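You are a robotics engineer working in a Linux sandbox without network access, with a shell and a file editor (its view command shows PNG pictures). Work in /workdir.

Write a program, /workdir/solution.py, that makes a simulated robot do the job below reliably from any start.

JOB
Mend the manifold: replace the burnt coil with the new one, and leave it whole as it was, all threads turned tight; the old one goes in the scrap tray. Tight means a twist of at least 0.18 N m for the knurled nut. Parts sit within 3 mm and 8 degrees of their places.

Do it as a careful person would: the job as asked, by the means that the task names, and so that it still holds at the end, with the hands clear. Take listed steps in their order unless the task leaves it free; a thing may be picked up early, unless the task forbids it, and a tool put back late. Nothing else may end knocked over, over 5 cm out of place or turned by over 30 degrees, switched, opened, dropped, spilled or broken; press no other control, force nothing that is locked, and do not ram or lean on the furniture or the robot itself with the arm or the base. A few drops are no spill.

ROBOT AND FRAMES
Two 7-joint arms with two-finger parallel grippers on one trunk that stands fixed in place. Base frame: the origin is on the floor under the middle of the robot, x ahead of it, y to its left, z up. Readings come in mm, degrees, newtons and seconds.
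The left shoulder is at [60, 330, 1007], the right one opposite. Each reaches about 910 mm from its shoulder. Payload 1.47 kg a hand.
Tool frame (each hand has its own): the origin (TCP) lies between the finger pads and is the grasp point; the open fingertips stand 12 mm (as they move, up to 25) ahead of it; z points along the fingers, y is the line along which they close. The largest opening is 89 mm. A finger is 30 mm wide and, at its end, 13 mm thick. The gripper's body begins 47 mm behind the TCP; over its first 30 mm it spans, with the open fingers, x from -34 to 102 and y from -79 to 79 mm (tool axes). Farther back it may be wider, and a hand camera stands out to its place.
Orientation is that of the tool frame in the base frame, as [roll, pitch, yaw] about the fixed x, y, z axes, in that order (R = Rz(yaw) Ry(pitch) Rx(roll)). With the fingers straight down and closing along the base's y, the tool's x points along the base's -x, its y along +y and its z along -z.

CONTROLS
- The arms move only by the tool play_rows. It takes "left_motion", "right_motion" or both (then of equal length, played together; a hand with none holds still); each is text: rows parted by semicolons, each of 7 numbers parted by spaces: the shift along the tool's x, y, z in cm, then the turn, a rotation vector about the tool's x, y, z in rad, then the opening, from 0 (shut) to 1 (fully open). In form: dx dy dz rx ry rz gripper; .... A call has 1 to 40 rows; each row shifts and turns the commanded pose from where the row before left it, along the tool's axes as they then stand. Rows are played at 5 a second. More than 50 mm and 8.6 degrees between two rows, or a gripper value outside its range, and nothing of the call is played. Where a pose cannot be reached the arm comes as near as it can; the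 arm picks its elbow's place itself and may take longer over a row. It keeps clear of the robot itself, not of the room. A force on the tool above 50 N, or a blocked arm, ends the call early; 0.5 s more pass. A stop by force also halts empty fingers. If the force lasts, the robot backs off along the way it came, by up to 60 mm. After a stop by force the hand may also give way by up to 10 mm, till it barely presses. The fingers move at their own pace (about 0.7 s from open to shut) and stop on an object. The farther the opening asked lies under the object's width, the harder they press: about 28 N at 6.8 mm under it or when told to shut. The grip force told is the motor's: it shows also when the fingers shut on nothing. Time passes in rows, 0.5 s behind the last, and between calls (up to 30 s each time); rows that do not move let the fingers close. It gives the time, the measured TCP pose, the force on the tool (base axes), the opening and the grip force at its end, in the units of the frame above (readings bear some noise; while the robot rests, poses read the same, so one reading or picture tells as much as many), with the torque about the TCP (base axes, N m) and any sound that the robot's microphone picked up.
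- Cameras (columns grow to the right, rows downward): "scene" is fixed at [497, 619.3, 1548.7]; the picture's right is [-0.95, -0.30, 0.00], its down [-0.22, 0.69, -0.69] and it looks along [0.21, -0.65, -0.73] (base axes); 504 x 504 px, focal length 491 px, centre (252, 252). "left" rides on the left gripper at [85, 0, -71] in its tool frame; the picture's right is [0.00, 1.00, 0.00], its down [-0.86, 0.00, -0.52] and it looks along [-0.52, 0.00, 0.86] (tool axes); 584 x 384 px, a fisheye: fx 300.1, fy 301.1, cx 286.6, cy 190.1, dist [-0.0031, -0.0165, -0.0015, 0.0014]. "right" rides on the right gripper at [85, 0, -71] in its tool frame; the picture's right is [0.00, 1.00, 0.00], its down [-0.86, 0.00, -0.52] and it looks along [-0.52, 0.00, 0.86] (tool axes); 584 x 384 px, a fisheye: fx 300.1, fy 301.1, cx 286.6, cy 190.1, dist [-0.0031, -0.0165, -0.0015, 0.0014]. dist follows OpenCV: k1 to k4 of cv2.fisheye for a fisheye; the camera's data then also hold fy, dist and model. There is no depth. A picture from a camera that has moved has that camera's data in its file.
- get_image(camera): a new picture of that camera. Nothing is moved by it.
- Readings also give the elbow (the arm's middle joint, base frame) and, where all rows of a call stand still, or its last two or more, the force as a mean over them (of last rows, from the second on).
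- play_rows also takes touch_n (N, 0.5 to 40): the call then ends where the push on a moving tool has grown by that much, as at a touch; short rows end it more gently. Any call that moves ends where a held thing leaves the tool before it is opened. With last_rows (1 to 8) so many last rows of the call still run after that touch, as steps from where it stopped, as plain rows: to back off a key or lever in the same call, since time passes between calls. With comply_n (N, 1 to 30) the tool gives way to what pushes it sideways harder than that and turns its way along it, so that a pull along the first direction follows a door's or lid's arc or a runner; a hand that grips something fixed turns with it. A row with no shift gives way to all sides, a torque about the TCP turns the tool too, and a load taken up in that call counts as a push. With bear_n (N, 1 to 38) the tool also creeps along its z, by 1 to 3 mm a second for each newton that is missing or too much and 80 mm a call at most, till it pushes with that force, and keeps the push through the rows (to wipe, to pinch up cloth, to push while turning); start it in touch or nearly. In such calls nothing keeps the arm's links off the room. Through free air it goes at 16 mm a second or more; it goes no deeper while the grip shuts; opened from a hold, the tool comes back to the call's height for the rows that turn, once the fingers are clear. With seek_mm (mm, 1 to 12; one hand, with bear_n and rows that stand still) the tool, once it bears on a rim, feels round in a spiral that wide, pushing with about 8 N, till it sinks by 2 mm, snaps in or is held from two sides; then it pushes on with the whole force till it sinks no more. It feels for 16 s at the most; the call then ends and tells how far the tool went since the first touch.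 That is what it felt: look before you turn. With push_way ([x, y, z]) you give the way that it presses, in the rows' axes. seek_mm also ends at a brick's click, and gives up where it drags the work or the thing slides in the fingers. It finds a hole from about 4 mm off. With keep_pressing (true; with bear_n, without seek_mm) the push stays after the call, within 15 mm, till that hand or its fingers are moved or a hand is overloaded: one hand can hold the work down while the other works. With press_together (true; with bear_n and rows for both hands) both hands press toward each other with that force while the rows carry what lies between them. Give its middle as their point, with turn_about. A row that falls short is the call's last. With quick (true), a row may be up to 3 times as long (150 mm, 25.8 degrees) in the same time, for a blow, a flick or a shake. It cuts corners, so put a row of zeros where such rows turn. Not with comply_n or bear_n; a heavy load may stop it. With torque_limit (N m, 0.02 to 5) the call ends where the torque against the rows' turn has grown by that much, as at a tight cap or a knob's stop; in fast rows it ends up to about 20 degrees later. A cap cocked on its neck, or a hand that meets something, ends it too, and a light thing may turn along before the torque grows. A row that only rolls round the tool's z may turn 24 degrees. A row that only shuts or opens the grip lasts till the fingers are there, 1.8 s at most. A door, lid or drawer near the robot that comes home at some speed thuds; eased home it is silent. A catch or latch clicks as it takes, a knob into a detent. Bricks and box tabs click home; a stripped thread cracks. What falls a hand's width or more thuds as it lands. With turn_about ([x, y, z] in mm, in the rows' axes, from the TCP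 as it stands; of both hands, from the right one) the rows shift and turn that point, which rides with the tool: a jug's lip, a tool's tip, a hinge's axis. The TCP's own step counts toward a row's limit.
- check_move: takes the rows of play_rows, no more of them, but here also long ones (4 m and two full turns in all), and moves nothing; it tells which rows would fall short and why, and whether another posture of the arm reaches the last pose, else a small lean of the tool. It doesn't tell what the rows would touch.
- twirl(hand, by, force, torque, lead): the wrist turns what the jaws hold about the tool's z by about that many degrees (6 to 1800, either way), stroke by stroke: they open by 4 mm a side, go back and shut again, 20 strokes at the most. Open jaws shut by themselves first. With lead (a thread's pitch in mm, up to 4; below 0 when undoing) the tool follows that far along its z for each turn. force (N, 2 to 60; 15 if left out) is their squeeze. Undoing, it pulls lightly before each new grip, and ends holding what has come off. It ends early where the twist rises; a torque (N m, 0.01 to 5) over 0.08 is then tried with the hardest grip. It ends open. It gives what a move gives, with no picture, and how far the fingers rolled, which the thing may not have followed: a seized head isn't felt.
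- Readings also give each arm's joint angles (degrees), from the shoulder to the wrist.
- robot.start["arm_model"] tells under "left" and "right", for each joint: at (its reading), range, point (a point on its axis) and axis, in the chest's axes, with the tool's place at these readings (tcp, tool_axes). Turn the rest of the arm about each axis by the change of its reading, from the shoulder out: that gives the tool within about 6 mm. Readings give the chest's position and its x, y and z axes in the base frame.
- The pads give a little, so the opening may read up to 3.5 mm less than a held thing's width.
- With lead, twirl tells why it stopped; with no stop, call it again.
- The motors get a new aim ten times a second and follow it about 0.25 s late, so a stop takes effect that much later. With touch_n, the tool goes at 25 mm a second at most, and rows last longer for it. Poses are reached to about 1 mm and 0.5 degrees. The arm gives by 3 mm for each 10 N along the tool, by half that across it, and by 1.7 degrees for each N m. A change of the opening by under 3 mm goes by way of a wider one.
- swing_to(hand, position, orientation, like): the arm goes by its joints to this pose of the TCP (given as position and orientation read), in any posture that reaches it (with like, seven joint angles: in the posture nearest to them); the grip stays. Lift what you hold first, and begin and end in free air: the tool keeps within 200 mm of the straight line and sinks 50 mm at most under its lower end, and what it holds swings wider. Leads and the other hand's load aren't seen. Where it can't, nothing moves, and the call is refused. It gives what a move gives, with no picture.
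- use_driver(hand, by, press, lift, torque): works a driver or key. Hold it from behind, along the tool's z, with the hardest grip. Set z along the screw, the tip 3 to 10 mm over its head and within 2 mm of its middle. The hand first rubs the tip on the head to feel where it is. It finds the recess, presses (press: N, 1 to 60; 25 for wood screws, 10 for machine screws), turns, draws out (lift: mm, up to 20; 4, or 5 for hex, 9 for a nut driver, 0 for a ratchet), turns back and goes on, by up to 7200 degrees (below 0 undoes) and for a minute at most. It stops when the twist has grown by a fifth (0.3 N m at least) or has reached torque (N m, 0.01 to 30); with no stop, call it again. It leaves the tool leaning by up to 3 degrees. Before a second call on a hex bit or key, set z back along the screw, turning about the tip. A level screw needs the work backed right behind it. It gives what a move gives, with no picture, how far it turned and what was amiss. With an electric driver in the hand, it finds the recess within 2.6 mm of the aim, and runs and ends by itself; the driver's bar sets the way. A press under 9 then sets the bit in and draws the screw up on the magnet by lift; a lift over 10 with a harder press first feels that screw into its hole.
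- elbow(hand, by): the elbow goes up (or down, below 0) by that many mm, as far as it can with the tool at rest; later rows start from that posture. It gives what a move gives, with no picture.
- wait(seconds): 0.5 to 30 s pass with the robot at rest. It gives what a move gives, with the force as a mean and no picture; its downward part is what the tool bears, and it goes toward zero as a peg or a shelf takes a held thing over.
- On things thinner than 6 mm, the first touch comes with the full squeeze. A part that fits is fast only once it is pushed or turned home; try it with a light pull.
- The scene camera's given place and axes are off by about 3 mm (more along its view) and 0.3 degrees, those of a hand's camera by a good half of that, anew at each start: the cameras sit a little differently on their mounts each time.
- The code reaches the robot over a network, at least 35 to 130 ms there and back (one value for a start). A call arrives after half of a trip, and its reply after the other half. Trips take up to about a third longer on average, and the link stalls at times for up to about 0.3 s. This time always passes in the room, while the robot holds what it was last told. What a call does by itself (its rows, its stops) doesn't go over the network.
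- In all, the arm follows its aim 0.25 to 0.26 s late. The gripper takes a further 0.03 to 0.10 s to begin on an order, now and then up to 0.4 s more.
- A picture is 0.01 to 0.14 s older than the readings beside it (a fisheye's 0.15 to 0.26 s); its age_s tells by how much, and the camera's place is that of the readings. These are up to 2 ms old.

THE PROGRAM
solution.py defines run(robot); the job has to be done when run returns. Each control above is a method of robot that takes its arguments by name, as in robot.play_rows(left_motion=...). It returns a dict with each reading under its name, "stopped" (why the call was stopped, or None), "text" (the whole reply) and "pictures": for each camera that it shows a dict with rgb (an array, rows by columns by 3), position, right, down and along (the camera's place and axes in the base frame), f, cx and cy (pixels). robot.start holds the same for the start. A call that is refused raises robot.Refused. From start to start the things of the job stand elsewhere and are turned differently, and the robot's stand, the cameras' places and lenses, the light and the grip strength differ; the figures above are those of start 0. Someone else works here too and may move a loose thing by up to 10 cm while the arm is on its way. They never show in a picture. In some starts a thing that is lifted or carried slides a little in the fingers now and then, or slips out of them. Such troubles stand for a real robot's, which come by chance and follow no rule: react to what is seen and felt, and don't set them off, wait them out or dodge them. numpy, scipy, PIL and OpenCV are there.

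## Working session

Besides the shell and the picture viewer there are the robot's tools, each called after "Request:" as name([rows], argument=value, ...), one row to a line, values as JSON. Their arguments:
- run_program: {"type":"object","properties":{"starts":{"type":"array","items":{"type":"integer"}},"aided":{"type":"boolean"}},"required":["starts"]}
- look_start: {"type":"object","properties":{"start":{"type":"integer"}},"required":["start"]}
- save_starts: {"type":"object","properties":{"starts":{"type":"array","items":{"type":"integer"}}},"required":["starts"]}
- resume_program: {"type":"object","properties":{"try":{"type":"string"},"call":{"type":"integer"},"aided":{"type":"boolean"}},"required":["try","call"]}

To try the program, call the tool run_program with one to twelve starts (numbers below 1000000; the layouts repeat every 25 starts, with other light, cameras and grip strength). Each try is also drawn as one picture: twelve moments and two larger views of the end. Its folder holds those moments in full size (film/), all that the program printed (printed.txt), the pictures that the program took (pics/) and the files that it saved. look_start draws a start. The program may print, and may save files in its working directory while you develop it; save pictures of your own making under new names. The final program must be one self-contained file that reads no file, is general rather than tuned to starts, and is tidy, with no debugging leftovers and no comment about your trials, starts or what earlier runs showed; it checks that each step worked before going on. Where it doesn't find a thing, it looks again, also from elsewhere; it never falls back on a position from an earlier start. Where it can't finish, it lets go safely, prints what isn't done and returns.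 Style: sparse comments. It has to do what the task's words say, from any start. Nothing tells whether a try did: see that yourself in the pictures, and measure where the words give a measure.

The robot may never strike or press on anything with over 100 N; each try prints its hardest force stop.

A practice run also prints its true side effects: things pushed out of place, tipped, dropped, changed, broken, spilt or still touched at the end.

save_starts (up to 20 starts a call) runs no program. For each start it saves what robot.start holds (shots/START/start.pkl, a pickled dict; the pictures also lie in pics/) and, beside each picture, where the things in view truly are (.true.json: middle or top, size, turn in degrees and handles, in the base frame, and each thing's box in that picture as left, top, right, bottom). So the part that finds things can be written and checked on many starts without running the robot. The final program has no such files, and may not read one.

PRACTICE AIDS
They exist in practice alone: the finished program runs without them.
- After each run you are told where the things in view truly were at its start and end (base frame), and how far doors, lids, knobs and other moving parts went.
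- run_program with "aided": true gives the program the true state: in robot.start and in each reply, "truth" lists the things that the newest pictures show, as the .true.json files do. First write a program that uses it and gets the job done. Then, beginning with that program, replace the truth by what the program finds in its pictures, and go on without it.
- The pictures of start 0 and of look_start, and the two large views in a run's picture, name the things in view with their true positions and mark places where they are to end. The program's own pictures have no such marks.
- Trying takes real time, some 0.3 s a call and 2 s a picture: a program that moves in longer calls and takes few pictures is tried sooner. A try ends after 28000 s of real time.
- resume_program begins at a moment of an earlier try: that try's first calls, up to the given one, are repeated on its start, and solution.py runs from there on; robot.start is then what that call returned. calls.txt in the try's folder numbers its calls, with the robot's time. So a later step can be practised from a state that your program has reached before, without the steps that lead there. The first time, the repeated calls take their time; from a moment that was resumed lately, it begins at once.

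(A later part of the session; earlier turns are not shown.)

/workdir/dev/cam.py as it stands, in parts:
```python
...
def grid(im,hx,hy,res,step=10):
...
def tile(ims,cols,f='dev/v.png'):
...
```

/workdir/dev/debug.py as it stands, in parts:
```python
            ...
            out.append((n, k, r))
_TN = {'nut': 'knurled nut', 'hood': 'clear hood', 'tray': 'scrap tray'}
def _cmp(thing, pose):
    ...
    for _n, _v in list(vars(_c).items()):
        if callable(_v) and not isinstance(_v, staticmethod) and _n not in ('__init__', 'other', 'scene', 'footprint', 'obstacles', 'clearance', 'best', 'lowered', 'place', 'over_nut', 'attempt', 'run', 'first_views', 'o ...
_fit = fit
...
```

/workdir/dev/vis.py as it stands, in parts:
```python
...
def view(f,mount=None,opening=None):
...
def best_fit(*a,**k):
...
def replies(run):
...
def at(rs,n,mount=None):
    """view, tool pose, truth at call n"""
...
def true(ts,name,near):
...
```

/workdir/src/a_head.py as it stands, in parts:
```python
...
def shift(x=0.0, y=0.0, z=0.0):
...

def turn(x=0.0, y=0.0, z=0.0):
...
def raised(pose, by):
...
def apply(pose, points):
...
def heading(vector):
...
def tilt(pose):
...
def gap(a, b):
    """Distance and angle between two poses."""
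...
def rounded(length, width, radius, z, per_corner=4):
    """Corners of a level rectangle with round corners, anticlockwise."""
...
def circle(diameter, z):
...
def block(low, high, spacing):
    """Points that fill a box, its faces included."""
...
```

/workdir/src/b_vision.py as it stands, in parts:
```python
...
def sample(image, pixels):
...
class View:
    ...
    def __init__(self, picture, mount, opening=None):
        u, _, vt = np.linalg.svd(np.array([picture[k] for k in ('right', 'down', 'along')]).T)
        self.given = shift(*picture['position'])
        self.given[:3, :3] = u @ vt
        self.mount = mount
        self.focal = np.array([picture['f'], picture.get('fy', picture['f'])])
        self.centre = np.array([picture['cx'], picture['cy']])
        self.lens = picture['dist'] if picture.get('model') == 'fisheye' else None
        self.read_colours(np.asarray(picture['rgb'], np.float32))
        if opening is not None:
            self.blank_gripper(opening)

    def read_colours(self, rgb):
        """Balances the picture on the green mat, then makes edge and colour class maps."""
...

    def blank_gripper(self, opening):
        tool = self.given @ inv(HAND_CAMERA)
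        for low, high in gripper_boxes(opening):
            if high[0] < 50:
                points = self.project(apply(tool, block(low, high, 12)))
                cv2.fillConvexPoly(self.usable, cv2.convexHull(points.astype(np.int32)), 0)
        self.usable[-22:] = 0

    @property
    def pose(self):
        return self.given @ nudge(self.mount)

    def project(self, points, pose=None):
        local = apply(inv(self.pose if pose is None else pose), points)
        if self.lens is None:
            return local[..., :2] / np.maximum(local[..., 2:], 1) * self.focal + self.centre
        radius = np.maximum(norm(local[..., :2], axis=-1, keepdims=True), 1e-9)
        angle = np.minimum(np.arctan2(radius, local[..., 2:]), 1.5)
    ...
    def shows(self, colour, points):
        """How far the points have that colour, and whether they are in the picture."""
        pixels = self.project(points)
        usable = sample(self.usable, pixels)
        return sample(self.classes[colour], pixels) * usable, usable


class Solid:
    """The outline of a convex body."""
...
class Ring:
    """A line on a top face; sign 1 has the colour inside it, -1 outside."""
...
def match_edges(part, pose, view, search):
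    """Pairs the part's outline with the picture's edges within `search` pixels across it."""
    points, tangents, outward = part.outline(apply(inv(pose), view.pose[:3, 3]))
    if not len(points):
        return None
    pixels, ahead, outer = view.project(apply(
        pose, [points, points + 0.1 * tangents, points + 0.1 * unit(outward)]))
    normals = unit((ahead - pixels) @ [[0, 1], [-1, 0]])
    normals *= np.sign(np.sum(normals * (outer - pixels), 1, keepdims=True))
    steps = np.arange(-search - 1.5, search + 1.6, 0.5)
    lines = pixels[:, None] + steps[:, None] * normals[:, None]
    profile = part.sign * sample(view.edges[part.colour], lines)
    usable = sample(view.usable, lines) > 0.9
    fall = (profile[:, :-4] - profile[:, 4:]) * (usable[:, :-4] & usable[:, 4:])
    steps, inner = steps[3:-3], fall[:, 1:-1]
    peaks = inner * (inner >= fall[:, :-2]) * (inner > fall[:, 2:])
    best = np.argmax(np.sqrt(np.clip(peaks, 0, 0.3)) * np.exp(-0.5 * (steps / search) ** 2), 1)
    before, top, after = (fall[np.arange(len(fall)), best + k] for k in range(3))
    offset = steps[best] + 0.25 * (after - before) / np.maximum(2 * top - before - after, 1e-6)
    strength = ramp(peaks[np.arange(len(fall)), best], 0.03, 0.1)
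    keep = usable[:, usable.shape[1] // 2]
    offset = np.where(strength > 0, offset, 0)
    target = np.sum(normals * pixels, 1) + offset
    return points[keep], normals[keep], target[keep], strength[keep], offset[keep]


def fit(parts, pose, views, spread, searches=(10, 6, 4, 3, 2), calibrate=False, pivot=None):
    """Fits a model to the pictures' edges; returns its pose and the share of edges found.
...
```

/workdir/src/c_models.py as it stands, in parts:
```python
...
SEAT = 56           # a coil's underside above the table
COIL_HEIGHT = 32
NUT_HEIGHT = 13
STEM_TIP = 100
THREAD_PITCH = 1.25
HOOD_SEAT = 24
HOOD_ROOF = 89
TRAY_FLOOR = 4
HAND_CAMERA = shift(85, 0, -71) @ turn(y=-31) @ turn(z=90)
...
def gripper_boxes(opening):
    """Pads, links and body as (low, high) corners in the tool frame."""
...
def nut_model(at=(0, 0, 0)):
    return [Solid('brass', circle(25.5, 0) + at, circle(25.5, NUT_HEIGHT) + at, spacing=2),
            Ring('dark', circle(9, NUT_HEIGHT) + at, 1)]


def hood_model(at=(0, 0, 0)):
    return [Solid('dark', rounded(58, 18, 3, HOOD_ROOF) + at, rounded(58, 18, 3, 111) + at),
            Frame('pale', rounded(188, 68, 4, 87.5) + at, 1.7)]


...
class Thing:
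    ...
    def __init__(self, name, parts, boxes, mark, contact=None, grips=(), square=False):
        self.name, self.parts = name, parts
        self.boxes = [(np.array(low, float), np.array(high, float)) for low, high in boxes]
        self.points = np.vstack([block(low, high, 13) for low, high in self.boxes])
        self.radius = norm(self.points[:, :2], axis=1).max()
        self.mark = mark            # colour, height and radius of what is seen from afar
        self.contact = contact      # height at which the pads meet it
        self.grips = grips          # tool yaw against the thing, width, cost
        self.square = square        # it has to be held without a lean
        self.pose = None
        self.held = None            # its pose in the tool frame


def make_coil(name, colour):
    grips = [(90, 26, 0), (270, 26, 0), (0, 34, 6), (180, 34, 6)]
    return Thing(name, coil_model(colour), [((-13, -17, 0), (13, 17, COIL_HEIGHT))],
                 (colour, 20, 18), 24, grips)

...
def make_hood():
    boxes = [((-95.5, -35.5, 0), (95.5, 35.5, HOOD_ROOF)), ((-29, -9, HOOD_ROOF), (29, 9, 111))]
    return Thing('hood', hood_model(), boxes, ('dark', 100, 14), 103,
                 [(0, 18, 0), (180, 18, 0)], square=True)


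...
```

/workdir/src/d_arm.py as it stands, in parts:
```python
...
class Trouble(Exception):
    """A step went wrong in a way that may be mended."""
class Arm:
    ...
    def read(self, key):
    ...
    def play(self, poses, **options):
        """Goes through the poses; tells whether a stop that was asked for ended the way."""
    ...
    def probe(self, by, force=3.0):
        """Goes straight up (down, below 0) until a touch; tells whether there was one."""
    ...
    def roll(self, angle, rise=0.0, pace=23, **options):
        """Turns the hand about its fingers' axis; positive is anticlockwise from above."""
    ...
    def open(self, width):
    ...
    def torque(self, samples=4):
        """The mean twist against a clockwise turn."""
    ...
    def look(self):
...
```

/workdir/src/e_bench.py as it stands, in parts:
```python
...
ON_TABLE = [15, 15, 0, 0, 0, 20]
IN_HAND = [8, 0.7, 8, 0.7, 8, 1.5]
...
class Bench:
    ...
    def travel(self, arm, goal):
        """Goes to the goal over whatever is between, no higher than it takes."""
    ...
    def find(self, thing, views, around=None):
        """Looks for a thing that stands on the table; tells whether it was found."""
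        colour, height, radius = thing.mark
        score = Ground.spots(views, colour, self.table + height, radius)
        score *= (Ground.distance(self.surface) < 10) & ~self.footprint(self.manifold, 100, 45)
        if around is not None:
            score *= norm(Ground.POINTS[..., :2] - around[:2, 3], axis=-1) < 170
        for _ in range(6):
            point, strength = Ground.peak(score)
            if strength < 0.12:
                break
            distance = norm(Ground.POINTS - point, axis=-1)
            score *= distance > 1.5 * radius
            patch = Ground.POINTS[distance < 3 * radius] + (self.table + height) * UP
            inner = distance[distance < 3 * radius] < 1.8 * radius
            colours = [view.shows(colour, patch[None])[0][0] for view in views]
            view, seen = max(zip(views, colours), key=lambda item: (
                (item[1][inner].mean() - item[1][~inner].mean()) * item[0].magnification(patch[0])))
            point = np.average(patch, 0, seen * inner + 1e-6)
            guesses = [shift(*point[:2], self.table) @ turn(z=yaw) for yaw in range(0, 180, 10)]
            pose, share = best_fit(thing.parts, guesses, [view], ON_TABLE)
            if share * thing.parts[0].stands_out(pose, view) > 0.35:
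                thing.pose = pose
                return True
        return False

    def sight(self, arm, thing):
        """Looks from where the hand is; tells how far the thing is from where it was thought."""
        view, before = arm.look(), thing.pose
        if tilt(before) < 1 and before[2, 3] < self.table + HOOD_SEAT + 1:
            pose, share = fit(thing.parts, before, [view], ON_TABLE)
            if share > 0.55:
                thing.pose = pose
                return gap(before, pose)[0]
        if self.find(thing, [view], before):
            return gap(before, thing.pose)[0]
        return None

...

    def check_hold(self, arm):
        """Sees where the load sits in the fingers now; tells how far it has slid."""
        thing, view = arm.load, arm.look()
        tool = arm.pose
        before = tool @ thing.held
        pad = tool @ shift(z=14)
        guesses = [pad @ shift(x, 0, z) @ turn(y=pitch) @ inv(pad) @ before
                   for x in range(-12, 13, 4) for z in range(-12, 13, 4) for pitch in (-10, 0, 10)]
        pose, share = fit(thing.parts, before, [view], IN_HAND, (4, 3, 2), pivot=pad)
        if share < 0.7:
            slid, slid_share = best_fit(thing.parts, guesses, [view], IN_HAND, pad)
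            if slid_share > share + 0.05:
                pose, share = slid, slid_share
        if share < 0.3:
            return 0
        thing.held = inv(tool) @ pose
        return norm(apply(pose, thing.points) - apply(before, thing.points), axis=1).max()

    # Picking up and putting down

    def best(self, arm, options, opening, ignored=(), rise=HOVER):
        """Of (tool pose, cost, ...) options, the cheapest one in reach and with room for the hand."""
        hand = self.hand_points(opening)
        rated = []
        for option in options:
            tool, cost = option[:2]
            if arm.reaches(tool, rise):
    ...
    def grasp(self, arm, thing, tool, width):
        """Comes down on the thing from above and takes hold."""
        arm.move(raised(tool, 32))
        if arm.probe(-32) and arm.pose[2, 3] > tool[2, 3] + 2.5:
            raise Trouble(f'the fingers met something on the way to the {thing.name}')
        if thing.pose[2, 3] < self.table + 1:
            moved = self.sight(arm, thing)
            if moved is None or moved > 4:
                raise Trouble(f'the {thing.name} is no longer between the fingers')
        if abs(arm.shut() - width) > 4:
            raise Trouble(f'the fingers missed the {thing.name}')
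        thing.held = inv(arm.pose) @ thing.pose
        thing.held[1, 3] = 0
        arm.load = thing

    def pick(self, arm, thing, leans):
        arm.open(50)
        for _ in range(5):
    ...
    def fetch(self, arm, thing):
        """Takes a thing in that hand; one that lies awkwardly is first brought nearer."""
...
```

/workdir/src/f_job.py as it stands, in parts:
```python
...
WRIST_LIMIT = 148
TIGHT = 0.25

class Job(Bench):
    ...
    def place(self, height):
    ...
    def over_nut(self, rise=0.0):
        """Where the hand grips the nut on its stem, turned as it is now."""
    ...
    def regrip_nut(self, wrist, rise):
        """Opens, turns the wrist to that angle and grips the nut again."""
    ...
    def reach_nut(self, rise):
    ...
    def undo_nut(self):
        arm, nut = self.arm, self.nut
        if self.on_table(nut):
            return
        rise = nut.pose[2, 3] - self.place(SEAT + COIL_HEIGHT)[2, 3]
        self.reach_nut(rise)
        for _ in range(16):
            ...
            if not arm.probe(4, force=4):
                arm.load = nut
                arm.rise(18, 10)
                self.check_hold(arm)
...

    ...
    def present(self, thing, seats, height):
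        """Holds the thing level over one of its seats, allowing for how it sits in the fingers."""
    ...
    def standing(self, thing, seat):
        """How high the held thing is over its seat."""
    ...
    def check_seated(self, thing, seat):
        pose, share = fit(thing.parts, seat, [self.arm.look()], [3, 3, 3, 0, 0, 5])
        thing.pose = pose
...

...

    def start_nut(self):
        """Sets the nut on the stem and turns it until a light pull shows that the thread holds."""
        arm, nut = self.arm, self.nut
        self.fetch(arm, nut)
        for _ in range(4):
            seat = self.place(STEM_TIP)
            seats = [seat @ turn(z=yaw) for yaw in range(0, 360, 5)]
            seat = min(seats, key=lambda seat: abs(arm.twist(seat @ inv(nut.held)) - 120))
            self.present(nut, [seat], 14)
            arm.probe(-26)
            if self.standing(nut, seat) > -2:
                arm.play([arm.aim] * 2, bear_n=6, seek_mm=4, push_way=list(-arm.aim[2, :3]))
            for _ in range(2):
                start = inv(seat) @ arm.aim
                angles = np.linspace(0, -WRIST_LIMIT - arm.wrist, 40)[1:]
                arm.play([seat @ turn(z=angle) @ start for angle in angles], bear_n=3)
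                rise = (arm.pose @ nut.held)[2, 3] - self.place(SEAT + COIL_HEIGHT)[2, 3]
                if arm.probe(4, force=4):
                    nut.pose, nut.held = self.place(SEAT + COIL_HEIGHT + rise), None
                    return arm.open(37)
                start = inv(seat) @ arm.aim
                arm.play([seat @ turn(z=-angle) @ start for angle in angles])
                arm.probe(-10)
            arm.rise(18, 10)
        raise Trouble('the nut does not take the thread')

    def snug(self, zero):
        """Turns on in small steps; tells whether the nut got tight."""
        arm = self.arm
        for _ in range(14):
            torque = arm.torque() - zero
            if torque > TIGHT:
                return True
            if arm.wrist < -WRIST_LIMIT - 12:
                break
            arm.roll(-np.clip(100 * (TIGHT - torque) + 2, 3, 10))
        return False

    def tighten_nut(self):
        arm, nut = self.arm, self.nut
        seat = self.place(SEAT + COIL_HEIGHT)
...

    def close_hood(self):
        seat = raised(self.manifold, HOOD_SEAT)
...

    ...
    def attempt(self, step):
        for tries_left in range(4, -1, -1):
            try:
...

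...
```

View /workdir/dev/v.png

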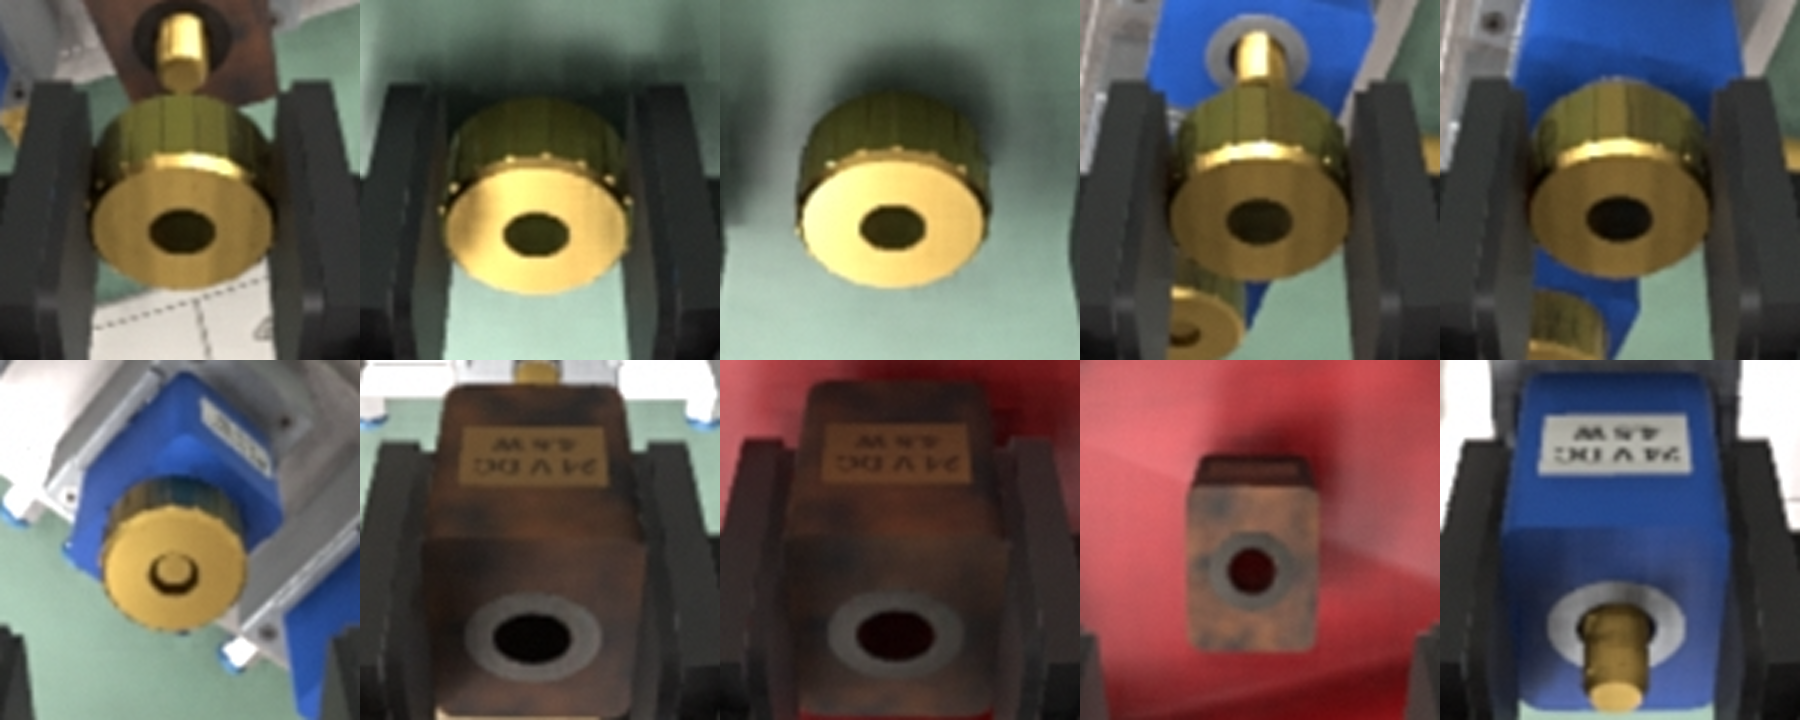

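```bash
cd /workdir; cat > dev/t7.py <<'E'
from vis import *
from cam import grid
mount=np.array([1.07,-0.45,-0.07,-0.39,0.13,0.13])
def ortho(v,o,ex,ey,h=16,res=.08):
    a=np.arange(-h,h+1e-6,res); P=np.array(o,float)+a[None,:,None]*np.array(ex)+a[:,None,None]*np.array(ey)
    uv=v.project(P).astype(np.float32); im=cv2.remap(v.rgb,uv[...,0],uv[...,1],cv2.INTER_CUBIC)
    im=(255*(im/255.)**.7).astype(np.uint8)
    return grid(im,h,h,res,2)
ims=[]
v=view('runs/004_start0/pics/065_left.png',mount)
ims.append(ortho(v,(724.4,91.8,840.2),(1,0,0),(0,1,0)))
ims.append(ortho(v,(724.4,207.8,833.7),(1,0,0),(0,0,1)))
rs=replies('015'); v,tool,ts=at(rs,153,[0.27,0.69,2.21,0.25,0.05,0.04])
ims.append(ortho(v,(622.1,359.5,750.7),tool[:3,1],-tool[:3,0]))
ims.append(ortho(v,(622.1,359.5,737.7),tool[:3,1],-tool[:3,0]))
tile(ims,4)
E
dev/py dev/t7.py
```

```text
(no output)
```

View /workdir/dev/v.png

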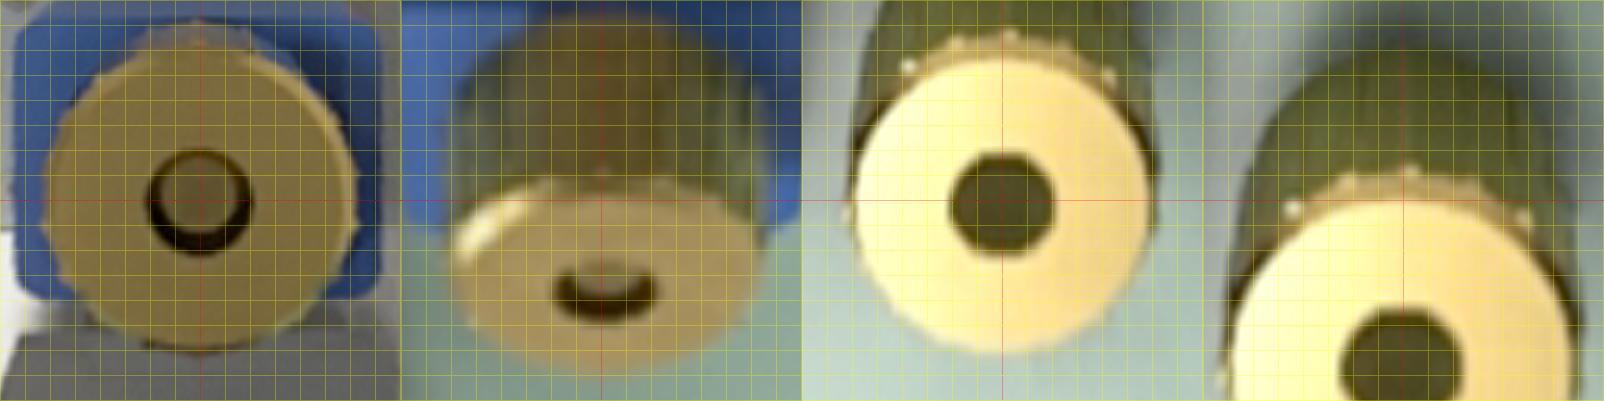

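```bash
cd /workdir; python3 - <<'E'
def sub(f,*pairs):
    s=open(f).read()
    for a,b in zip(pairs[::2],pairs[1::2]):
        assert s.count(a)==1,(f,a,s.count(a))
        s=s.replace(a,b)
    open(f,'w').write(s)
open('dev/ed.py','w').write('''def sub(f,*pairs):
    s=open('/workdir/src/'+f).read()
    for a,b in zip(pairs[::2],pairs[1::2]):
        assert s.count(a)==1,(f,a,s.count(a))
        s=s.replace(a,b)
    open('/workdir/src/'+f,'w').write(s)
def between(f,a,b,new):
    s=open('/workdir/src/'+f).read(); i=s.index(a); j=s.index(b,i) if b else len(s)
    open('/workdir/src/'+f,'w').write(s[:i]+new+s[j:])
''')
E
cat > dev/tmp.py <<'E'
from ed import *
sub('b_vision.py',"""        self.read_colours(np.asarray(picture['rgb'], np.float32))
        if opening is not None:
            self.blank_gripper(opening)
""","""        self.read_colours(np.asarray(picture['rgb'], np.float32))
        self.opening, self.fingers = opening, np.zeros_like(self.usable)
        if opening is not None:
            self.mask_gripper()
""")
between('b_vision.py',"    def blank_gripper","    @property\n    def pose",'''    def mask_gripper(self):
        tool = self.given @ inv(HAND_CAMERA)
        for low, high in gripper_boxes(self.opening)[2:]:
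            points = self.project(apply(tool, block(low, high, 12)))
            cv2.fillConvexPoly(self.fingers, cv2.convexHull(points.astype(np.int32)), 1)
        self.usable[-22:] = 0

    def sees(self, points, pixels):
        """Whether the pixels show these points; the fingers hide nothing that is between them."""
        seen = sample(self.usable, pixels)
        if self.opening is not None:
            aside = np.abs(apply(HAND_CAMERA @ inv(self.given), points)[..., 1]) > self.opening / 2 + 3
            seen = seen * (1 - aside * sample(self.fingers, pixels))
        return seen

''')
sub('b_vision.py',"usable = sample(self.usable, pixels)\n        return sample(self.classes[colour], pixels) * usable, usable","seen = self.sees(points, pixels)\n        return sample(self.classes[colour], pixels) * seen, seen",
"usable = sample(view.usable, lines) > 0.9","usable = view.sees(apply(pose, points)[:, None], lines) > 0.9")
sub('c_models.py',"""    return [Solid('brass', circle(25.5, 0) + at, circle(25.5, NUT_HEIGHT) + at, spacing=2),
            Ring('dark', circle(9, NUT_HEIGHT) + at, 1)]""","""    top = circle(23.6, NUT_HEIGHT) + at
    return [Solid('brass', circle(25, 0) + at, circle(24.6, NUT_HEIGHT - 1) + at, top),
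            Ring('brass', top, 1), Ring('dark', circle(8.5, NUT_HEIGHT) + at, 1)]""",
"HOOD_ROOF = 89","HOOD_ROOF = 87",
"rounded(58, 18, 3, HOOD_ROOF)","rounded(58, 18, 3, 88)",
"(95.5, 35.5, HOOD_ROOF))","(95.5, 35.5, 89))",
"""        self.held = None            # its pose in the tool frame
""","""        self.held = None            # its pose in the tool frame
        self.bias = np.eye(4)       # from its fitted pose in the fingers to the true one
        self.round = len(grips) > 4

    def spread(self, six):
        return [*six[:5], 0 if self.round else six[5]]
""")
sub('e_bench.py',"best_fit(thing.parts, guesses, [view], ON_TABLE)","best_fit(thing.parts, guesses, [view], thing.spread(ON_TABLE))",
"fit(thing.parts, before, [view], ON_TABLE)","fit(thing.parts, before, [view], thing.spread(ON_TABLE))",
"""        thing.held[1, 3] = 0
        arm.load = thing
""","""        thing.held[1, 3] = 0
        arm.load = thing
        fitted, _ = self.fit_load(arm, thing.held)
        thing.bias = inv(fitted) @ thing.held
""")
between('e_bench.py',"    def check_hold","    # Picking up",'''    def fit_load(self, arm, guess):
        """Fits the held thing in a new picture; its pose is in the tool frame."""
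        thing, view = arm.load, arm.look()
        pad = arm.pose @ shift(z=14)
        guess, spread = arm.pose @ guess, thing.spread(IN_HAND)
        pose, share = fit(thing.parts, guess, [view], spread, (4, 3, 2), pivot=pad)
        if share < 0.7:
            slides = [pad @ shift(x, 0, z) @ turn(y=pitch) @ inv(pad) @ guess
                      for x in range(-12, 13, 4) for z in range(-12, 13, 4) for pitch in (-10, 0, 10)]
            slid, slid_share = best_fit(thing.parts, slides, [view], spread, pad)
            if slid_share > share + 0.05:
                pose, share = slid, slid_share
        return inv(arm.pose) @ (pose if share > 0.3 else guess), view

    def check_hold(self, arm):
        """Sees where the load sits in the fingers now; tells how far it has slid."""
        thing = arm.load
        fitted, view = self.fit_load(arm, thing.held @ inv(thing.bias))
        before, now = (apply(held, thing.points) for held in (thing.held, fitted @ thing.bias))
        if thing.round:
            # So small a thing's distance shows poorly: only a shift across the picture is trusted.
            pixels = view.project(apply(arm.pose, [before.mean(0), now.mean(0)]))
            if norm(pixels[0] - pixels[1]) < 2 and norm(before.mean(0) - now.mean(0)) < 3.5:
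                return 0
        thing.held = fitted @ thing.bias
        return norm(now - before, axis=1).max()

''')
between('f_job.py',"    def start_nut","    def close_hood",'''    def start_nut(self):
        """Sets the nut on the stem and turns it until a light pull shows that the thread holds."""
        arm, nut = self.arm, self.nut
        self.fetch(arm, nut)
        self.travel(arm, self.over_nut(30))
        for _ in range(3):
            arm.roll(WRIST_LIMIT - arm.wrist)
            seat = shift(*self.place(STEM_TIP)[:3, 3]) @ turn(z=heading((arm.aim @ nut.held)[:3, 0]))
            self.present(nut, [seat], 14)
            arm.probe(-26)
            if self.standing(nut, seat) > -2:
                arm.play([arm.aim] * 2, bear_n=6, seek_mm=4, push_way=list(-arm.aim[2, :3]))
            start = inv(seat) @ arm.aim
            angles = np.linspace(0, -WRIST_LIMIT - arm.wrist, 40)[1:]
            arm.play([seat @ turn(z=angle) @ start for angle in angles], bear_n=3)
            height = (arm.pose @ nut.held)[2, 3] - self.table
            if arm.probe(4, force=4):
                nut.pose, nut.held = self.place(height), None
                return arm.open(37)
            arm.rise(14, 10)
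        raise Trouble('the nut does not take the thread')

    def snug(self, zero):
        """Turns on in small steps while the nut resists; returns the most twist that it bore."""
        arm = self.arm
        twists, most = [], 0
        while len(twists) < 14 and most < TIGHT + 0.05 and arm.wrist > -WRIST_LIMIT - 15:
            arm.roll(-4)
            twists.append(arm.read('ft_torque')[2] - zero)
            most = max(most, sum(twists[-3:]) / 3)
            if len(twists) == 4 and most < 0.06:
                break
        return most

    def tighten_nut(self):
        arm, nut = self.arm, self.nut
        seat = self.place(SEAT + COIL_HEIGHT)
        rise = max(nut.pose[2, 3] - seat[2, 3], 0)
        if gap(arm.aim, self.over_nut(rise))[0] > 15:
            self.reach_nut(rise)
        zero = arm.torque(4)
        for _ in range(16):
            self.regrip_nut(WRIST_LIMIT, rise)
            gain = min(2 * WRIST_LIMIT * THREAD_PITCH / 360, rise)
            met = arm.roll(-2 * WRIST_LIMIT, -gain, 23 if rise > 2 else 15, torque_limit=0.15)
            rise -= gain
            nut.pose = raised(seat, rise)
            if (met or arm.read('ft_torque')[2] - zero > 0.1) and self.snug(zero) > TIGHT:
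                arm.open(40)
                arm.rise(30)
                return self.check_seated(nut, seat)
        raise Trouble('the nut does not get tight')

''')
sub('f_job.py',"TIGHT = 0.25","TIGHT = 0.22",
"""        pose, share = fit(thing.parts, seat, [self.arm.look()], [3, 3, 3, 0, 0, 5])""","""        pose, share = fit(thing.parts, seat, [self.arm.look()], thing.spread([0.5, 0.5, 3, 0, 0, 5]))""",
"""                arm.load = nut
""","""                arm.load, nut.bias = nut, np.eye(4)
""","for tries_left in range(4, -1, -1):","for tries_left in range(2, -1, -1):")
E
dev/py dev/tmp.py; sed -i "s/'seat', 'resting'/'fit_load', 'seat', 'resting'/" dev/debug.py; dev/build
cat > dev/t8.py <<'E'
from vis import *
rs=replies('015'); m=[0.27,0.69+1.18,2.21-1.96,0.25,0.05,0.04]
for n in [95,99,153,157,160,164,176,180]:
    v,tool,ts=at(rs,n,m); t=true(ts,'knurled nut',tool[:3,3]); c=np.array(t['centre'])+[0,0,.5]
    P,s=fit(nut_model(),shift(*c-[0,0,6.5]),[v],[8,.7,8,.7,8,0],(4,3,2),pivot=tool@shift(z=14))
    print(n,inv(tool)[:3,:3]@(apply(P,(0,0,6.5))-c),'%.1f/%s %.2f'%(tilt(P),t['tilt'],s))
E
dev/py dev/t8.py
```

```text
1392 solution.py
95 [-0.01  0.43  0.02] 2.9/0 0.69
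99 [ 0.25 -0.43 -0.56] 0.9/3 0.71
153 [ 0.34 -0.49 -0.72] 1.2/0 0.78
157 [-1.06 -0.38  0.76] 1.9/0 0.66
160 [-0.46 -0.3   0.63] 2.1/4 0.66
164 [-0.41 -0.65  0.11] 2.3/4 0.79
176 [-1.37  0.19  1.13] 1.4/0 0.67
180 [ 0.   -0.12 -0.25] 2.0/4 0.75
```

```bash
cd /workdir && ls && wc -l src/*.py && cat src/a_head.py src/c_models.py src/d_arm.py
```

```text
dev
pics
runs
shots
solution.py
src
start0
   96 src/a_head.py
  282 src/b_vision.py
  109 src/c_models.py
  145 src/d_arm.py
  300 src/e_bench.py
  368 src/f_job.py
 1300 total
"""Replaces the burnt coil of the valve manifold and closes the manifold up again.

Lengths are in mm and angles in degrees. A pose is a 4 x 4 matrix in the base frame;
a thing's own origin lies in the middle of its underside.
"""
import cv2
import numpy as np
from numpy.linalg import inv, norm
from scipy.optimize import least_squares
from scipy.spatial import ConvexHull
from scipy.spatial.transform import Rotation

UP = np.array([0.0, 0.0, 1.0])


# Geometry

def shift(x=0.0, y=0.0, z=0.0):
    pose = np.eye(4)
    pose[:3, 3] = x, y, z
    return pose


def turn(x=0.0, y=0.0, z=0.0):
    pose = np.eye(4)
    pose[:3, :3] = Rotation.from_rotvec([x, y, z], degrees=True).as_matrix()
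    return pose


def nudge(six):
    return shift(*six[:3]) @ turn(*six[3:])


def raised(pose, by):
    return shift(z=by) @ pose


def downward(position, yaw, lean=0.0):
    """Tool pose with the fingers down; a lean tips them toward the camera's side."""
    return shift(*position) @ turn(z=yaw) @ turn(y=180 + lean)


def apply(pose, points):
    return np.asarray(points, float) @ pose[:3, :3].T + pose[:3, 3]


def heading(vector):
    return np.degrees(np.arctan2(vector[1], vector[0]))


def tilt(pose):
    return np.degrees(np.arccos(np.clip(pose[2, 2], -1, 1)))


def wrap(angle, period=360):
    return (angle + period / 2) % period - period / 2


def gap(a, b):
    """Distance and angle between two poses."""
    angle = Rotation.from_matrix(a[:3, :3].T @ b[:3, :3]).magnitude()
    return norm(a[:3, 3] - b[:3, 3]), np.degrees(angle)


def unit(vectors):
    return vectors / np.maximum(norm(vectors, axis=-1, keepdims=True), 1e-9)


def rounded(length, width, radius, z, per_corner=4):
    """Corners of a level rectangle with round corners, anticlockwise."""
    corners = []
    for k, (sx, sy) in enumerate([(1, 1), (-1, 1), (-1, -1), (1, -1)]):
        for a in (k + (np.arange(per_corner) + 0.5) / per_corner) * np.pi / 2:
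            r = radius / np.cos(np.pi / 4 / per_corner)
            corners.append([sx * (length / 2 - radius) + r * np.cos(a),
                            sy * (width / 2 - radius) + r * np.sin(a), z])
    return np.array(corners)


def circle(diameter, z):
    return rounded(diameter, diameter, diameter / 2, z, 6)


def along(starts, ends, spacing):
    """Points spread over line segments, with the segments' directions."""
    counts = np.ceil(norm(ends - starts, axis=1) / spacing).astype(int)
    owner = np.repeat(np.arange(len(starts)), counts)
    part = (np.arange(len(owner)) - (np.cumsum(counts) - counts)[owner] + 0.5) / counts[owner]
    span = (ends - starts)[owner]
    return starts[owner] + span * part[:, None], unit(span)


def block(low, high, spacing):
    """Points that fill a box, its faces included."""
    axes = [np.linspace(a, b, int(np.ceil((b - a) / spacing)) + 1) for a, b in zip(low, high)]
    return np.stack(np.meshgrid(*axes), -1).reshape(-1, 3)


# The things of the job and the hand

STEM_PITCH = 58
SEAT = 56           # a coil's underside above the table
COIL_HEIGHT = 32
NUT_HEIGHT = 13
STEM_TIP = 100
THREAD_PITCH = 1.25
HOOD_SEAT = 24
HOOD_ROOF = 87
TRAY_FLOOR = 4

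HAND_CAMERA = shift(85, 0, -71) @ turn(y=-31) @ turn(z=90)
MOUNT_SPREAD = np.array([2, 2, 2, 0.2, 0.2, 0.2])


def fingertip(opening):
    """How far the fingertips stand ahead of the TCP."""
    return np.interp(opening, [0, 26, 45, 58, 70, 89], [25, 25, 24, 22, 19, 12.5])


def gripper_boxes(opening):
    """Pads, links and body as (low, high) corners in the tool frame."""
    half, tip = opening / 2, fingertip(opening)
    boxes = [((-34, -79, -77), (110, 79, -47)), ((-55, -79, -150), (115, 79, -77))]
    for x, inner, outer, back, front in [(15, half, half + 8, tip - 40, tip),
                                         (15, half + 6, half + 14, tip - 40, tip - 13),
                                         (16, half + 6, half + 30, -47, tip - 44)]:
        boxes += [((-x, inner, back), (x, outer, front)), ((-x, -outer, back), (x, -inner, front))]
    return boxes


def coil_body(colour, at=(0, 0, 0)):
    return Solid(colour, rounded(26, 34, 3, 0) + at, rounded(26, 34, 3, COIL_HEIGHT) + at)


def coil_model(colour):
    return [coil_body(colour), Ring('pale', circle(17, COIL_HEIGHT), 1),
            Ring('dark', circle(9.6, COIL_HEIGHT), 1)]


def nut_model(at=(0, 0, 0)):
    top = circle(23.6, NUT_HEIGHT) + at
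    return [Solid('brass', circle(25, 0) + at, circle(24.6, NUT_HEIGHT - 1) + at, top),
            Ring('brass', top, 1), Ring('dark', circle(8.5, NUT_HEIGHT) + at, 1)]


def hood_model(at=(0, 0, 0)):
    return [Solid('dark', rounded(58, 18, 3, 88) + at, rounded(58, 18, 3, 111) + at),
            Frame('pale', rounded(188, 68, 4, 87.5) + at, 1.7)]


def tray_model():
    return [Solid('red', rounded(130, 100, 8, 0), rounded(130, 100, 8, 35), spacing=5)]


def manifold_model(hood=False, empty=()):
    """The nuts and the sound coils, without those on the stems in `empty`."""
    parts = hood_model((0, 0, HOOD_SEAT)) if hood else []
    for stem in {-1, 0, 1} - set(empty):
        parts += nut_model((stem * STEM_PITCH, 0, SEAT + COIL_HEIGHT))
        parts.append(coil_body('blue', (stem * STEM_PITCH, 0, SEAT)))
    return parts


class Thing:
    """A loose thing: its looks, its bulk, how it is gripped and where it was last seen."""

    def __init__(self, name, parts, boxes, mark, contact=None, grips=(), square=False):
        self.name, self.parts = name, parts
        self.boxes = [(np.array(low, float), np.array(high, float)) for low, high in boxes]
        self.points = np.vstack([block(low, high, 13) for low, high in self.boxes])
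        self.radius = norm(self.points[:, :2], axis=1).max()
        self.mark = mark            # colour, height and radius of what is seen from afar
        self.contact = contact      # height at which the pads meet it
        self.grips = grips          # tool yaw against the thing, width, cost
        self.square = square        # it has to be held without a lean
        self.pose = None
        self.held = None            # its pose in the tool frame
        self.bias = np.eye(4)       # from its fitted pose in the fingers to the true one
        self.round = len(grips) > 4

    def spread(self, six):
        return [*six[:5], 0 if self.round else six[5]]


def make_coil(name, colour):
    grips = [(90, 26, 0), (270, 26, 0), (0, 34, 6), (180, 34, 6)]
    return Thing(name, coil_model(colour), [((-13, -17, 0), (13, 17, COIL_HEIGHT))],
                 (colour, 20, 18), 24, grips)


def make_nut():
    return Thing('nut', nut_model(), [((-13, -13, 0), (13, 13, NUT_HEIGHT))], ('brass', 8, 13),
                 12.5, [(yaw, 26, 0) for yaw in range(0, 360, 20)], square=True)


def make_hood():
    boxes = [((-95.5, -35.5, 0), (95.5, 35.5, 89)), ((-29, -9, HOOD_ROOF), (29, 9, 111))]
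    return Thing('hood', hood_model(), boxes, ('dark', 100, 14), 103,
                 [(0, 18, 0), (180, 18, 0)], square=True)


def make_tray():
    walls = [((-65, -50, 0), (65, -43, 35)), ((-65, 43, 0), (65, 50, 35)),
             ((-65, -50, 0), (-58, 50, 35)), ((58, -50, 0), (65, 50, 35))]
    return Thing('tray', tray_model(), walls, ('red', 20, 55))


# Arms

class Trouble(Exception):
    """A step went wrong in a way that may be mended."""


class Arm:
    """One arm with its hand and camera. `aim` follows the pose that the rows have commanded."""
    FULL = 88.7

    def __init__(self, robot, name, readings):
        self.robot, self.name, self.readings = robot, name, readings
        self.side = 1 if name == 'left' else -1
        self.shoulder = np.array([60, 330 * self.side, 1007])
        self.home = downward((350, 420 * self.side, 1100), 75 * self.side)
        self.mount = np.zeros(6)
        self.grip = min(self.opening / self.FULL, 1)
        self.load = None
        self.aim, self.samples = self.pose, 1

    def read(self, key):
        return self.readings[f'{self.name}_{key}']

    @property
    def pose(self):
        pose = shift(*self.read('position'))
        pose[:3, :3] = Rotation.from_euler('xyz', self.read('orientation'), degrees=True).as_matrix()
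        return pose

    @property
    def opening(self):
        return self.read('gripper_width')

    @property
    def wrist(self):
        """The last joint's angle, growing with the hand's yaw."""
        return self.side * self.read('joint angles')[6]

    def bearing(self, pose):
        return heading(pose[:3, 3] - 247 * pose[:3, 2] - self.shoulder)

    def twist(self, pose):
        """About what `wrist` would be at that pose."""
        return wrap(heading(pose[:3, 1]) + 90 - self.bearing(pose))

    def spare(self, pose):
        """The reach that is left at that pose."""
        out = pose[:3, 3] - 247 * pose[:3, 2] - self.shoulder
        axial = out @ pose[:3, 2]
        return 648 - np.hypot(axial, norm(out - axial * pose[:3, 2]) - 76)

    def reaches(self, pose, rise=0):
        return abs(self.twist(pose)) < 125 and min(self.spare(pose), self.spare(raised(pose, rise))) > 4

    def way(self, start, goal, step=35):
        """Poses along a straight line; the hand turns the way that its wrist allows."""
        def yaw(pose):
            return self.wrist + wrap(self.twist(pose) - self.wrist) + self.bearing(pose)

        swing = self.twist(goal) + self.bearing(goal) - yaw(start)
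        if gap(start, goal)[1] < 20:
            swing = 0
        rest = Rotation.from_matrix((inv(turn(z=swing) @ start) @ goal)[:3, :3]).as_rotvec(degrees=True)
        count = int(max(gap(start, goal)[0] / step, (abs(swing) + norm(rest)) / 8.4)) + 1
        poses = []
        for t in np.arange(1, count + 1) / count:
            poses.append(turn(z=swing * t) @ start @ turn(*rest * t))
            poses[-1][:3, 3] = (1 - t) * start[:3, 3] + t * goal[:3, 3]
        return poses

    def play(self, poses, **options):
        """Goes through the poses; tells whether a stop that was asked for ended the way."""
        for first in range(0, len(poses), 40):
            rows = []
            for pose in poses[first:first + 40]:
                step, self.aim = inv(self.aim) @ pose, pose
                row = [*step[:3, 3] / 10, *Rotation.from_matrix(step[:3, :3]).as_rotvec(), self.grip]
                rows.append(' '.join(f'{value:.5f}' for value in row))
            reply = self.robot.play_rows(**{f'{self.name}_motion': '; '.join(rows)}, **options)
            self.readings.update(reply)
            stop = reply['stopped'] or ''
            astray = gap(self.aim, self.pose)[0] > 8 or 'out of reach' in reply['text']
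            if stop or astray or 'bear_n' in options:
                self.aim, self.samples = self.pose, 1
            if self.load and ('left the tool' in stop or self.opening < 10):
                thing, self.load = self.load, None
                thing.pose, thing.held = self.pose @ thing.held, None
                raise Trouble(f'the {thing.name} slipped out of the fingers')
            if 'asked' in stop:
                return True
            if (stop or astray) and 'bear_n' not in options:
                raise Trouble(f'the {self.name} arm was held up: {stop or "out of reach"}')
        return False

    def follow(self, poses):
        """Moves through free air, which also shows where `aim` truly is."""
        self.play(poses)
        self.samples = min(self.samples + 1, 5)
        error = inv(self.aim) @ self.pose
        six = np.r_[error[:3, 3], Rotation.from_matrix(error[:3, :3]).as_rotvec(degrees=True)]
        self.aim = self.aim @ nudge(six / self.samples)

    def move(self, goal, step=35):
        self.follow(self.way(self.aim, goal, step))

    def rise(self, by, step=20):
        self.move(raised(self.aim, by), step)

    def probe(self, by, force=3.0):
        """Goes straight up (down, below 0) until a touch; tells whether there was one."""
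        start, samples = self.aim, self.samples
        touched = self.play(self.way(start, raised(start, by), 4), touch_n=force)
        if touched:
            self.aim, self.samples = raised(start, self.pose[2, 3] - start[2, 3]), min(samples, 2)
        return touched

    def roll(self, angle, rise=0.0, pace=23, **options):
        """Turns the hand about its fingers' axis; positive is anticlockwise from above."""
        count = int(abs(angle) / pace) + 1
        steps = np.arange(1, count + 1) / count
        return self.play([self.aim @ shift(z=-rise * t) @ turn(z=-angle * t) for t in steps], **options)

    def open(self, width):
        self.load, self.grip = None, min(width / self.FULL, 1)
        self.play([self.aim])

    def shut(self):
        self.grip = 0
        self.play([self.aim])
        return self.opening

    def torque(self, samples=4):
        """The mean twist against a clockwise turn."""
        values = [self.read('ft_torque')[2]]
        while len(values) < samples:
            self.readings.update(self.robot.wait(seconds=0.5))
            values.append(self.read('ft_torque')[2])
        return np.mean(values)

    def look(self):
        self.play([self.aim])
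        picture = self.robot.get_image(camera=self.name)['pictures'][self.name]
        return View(picture, self.mount, self.opening)
```

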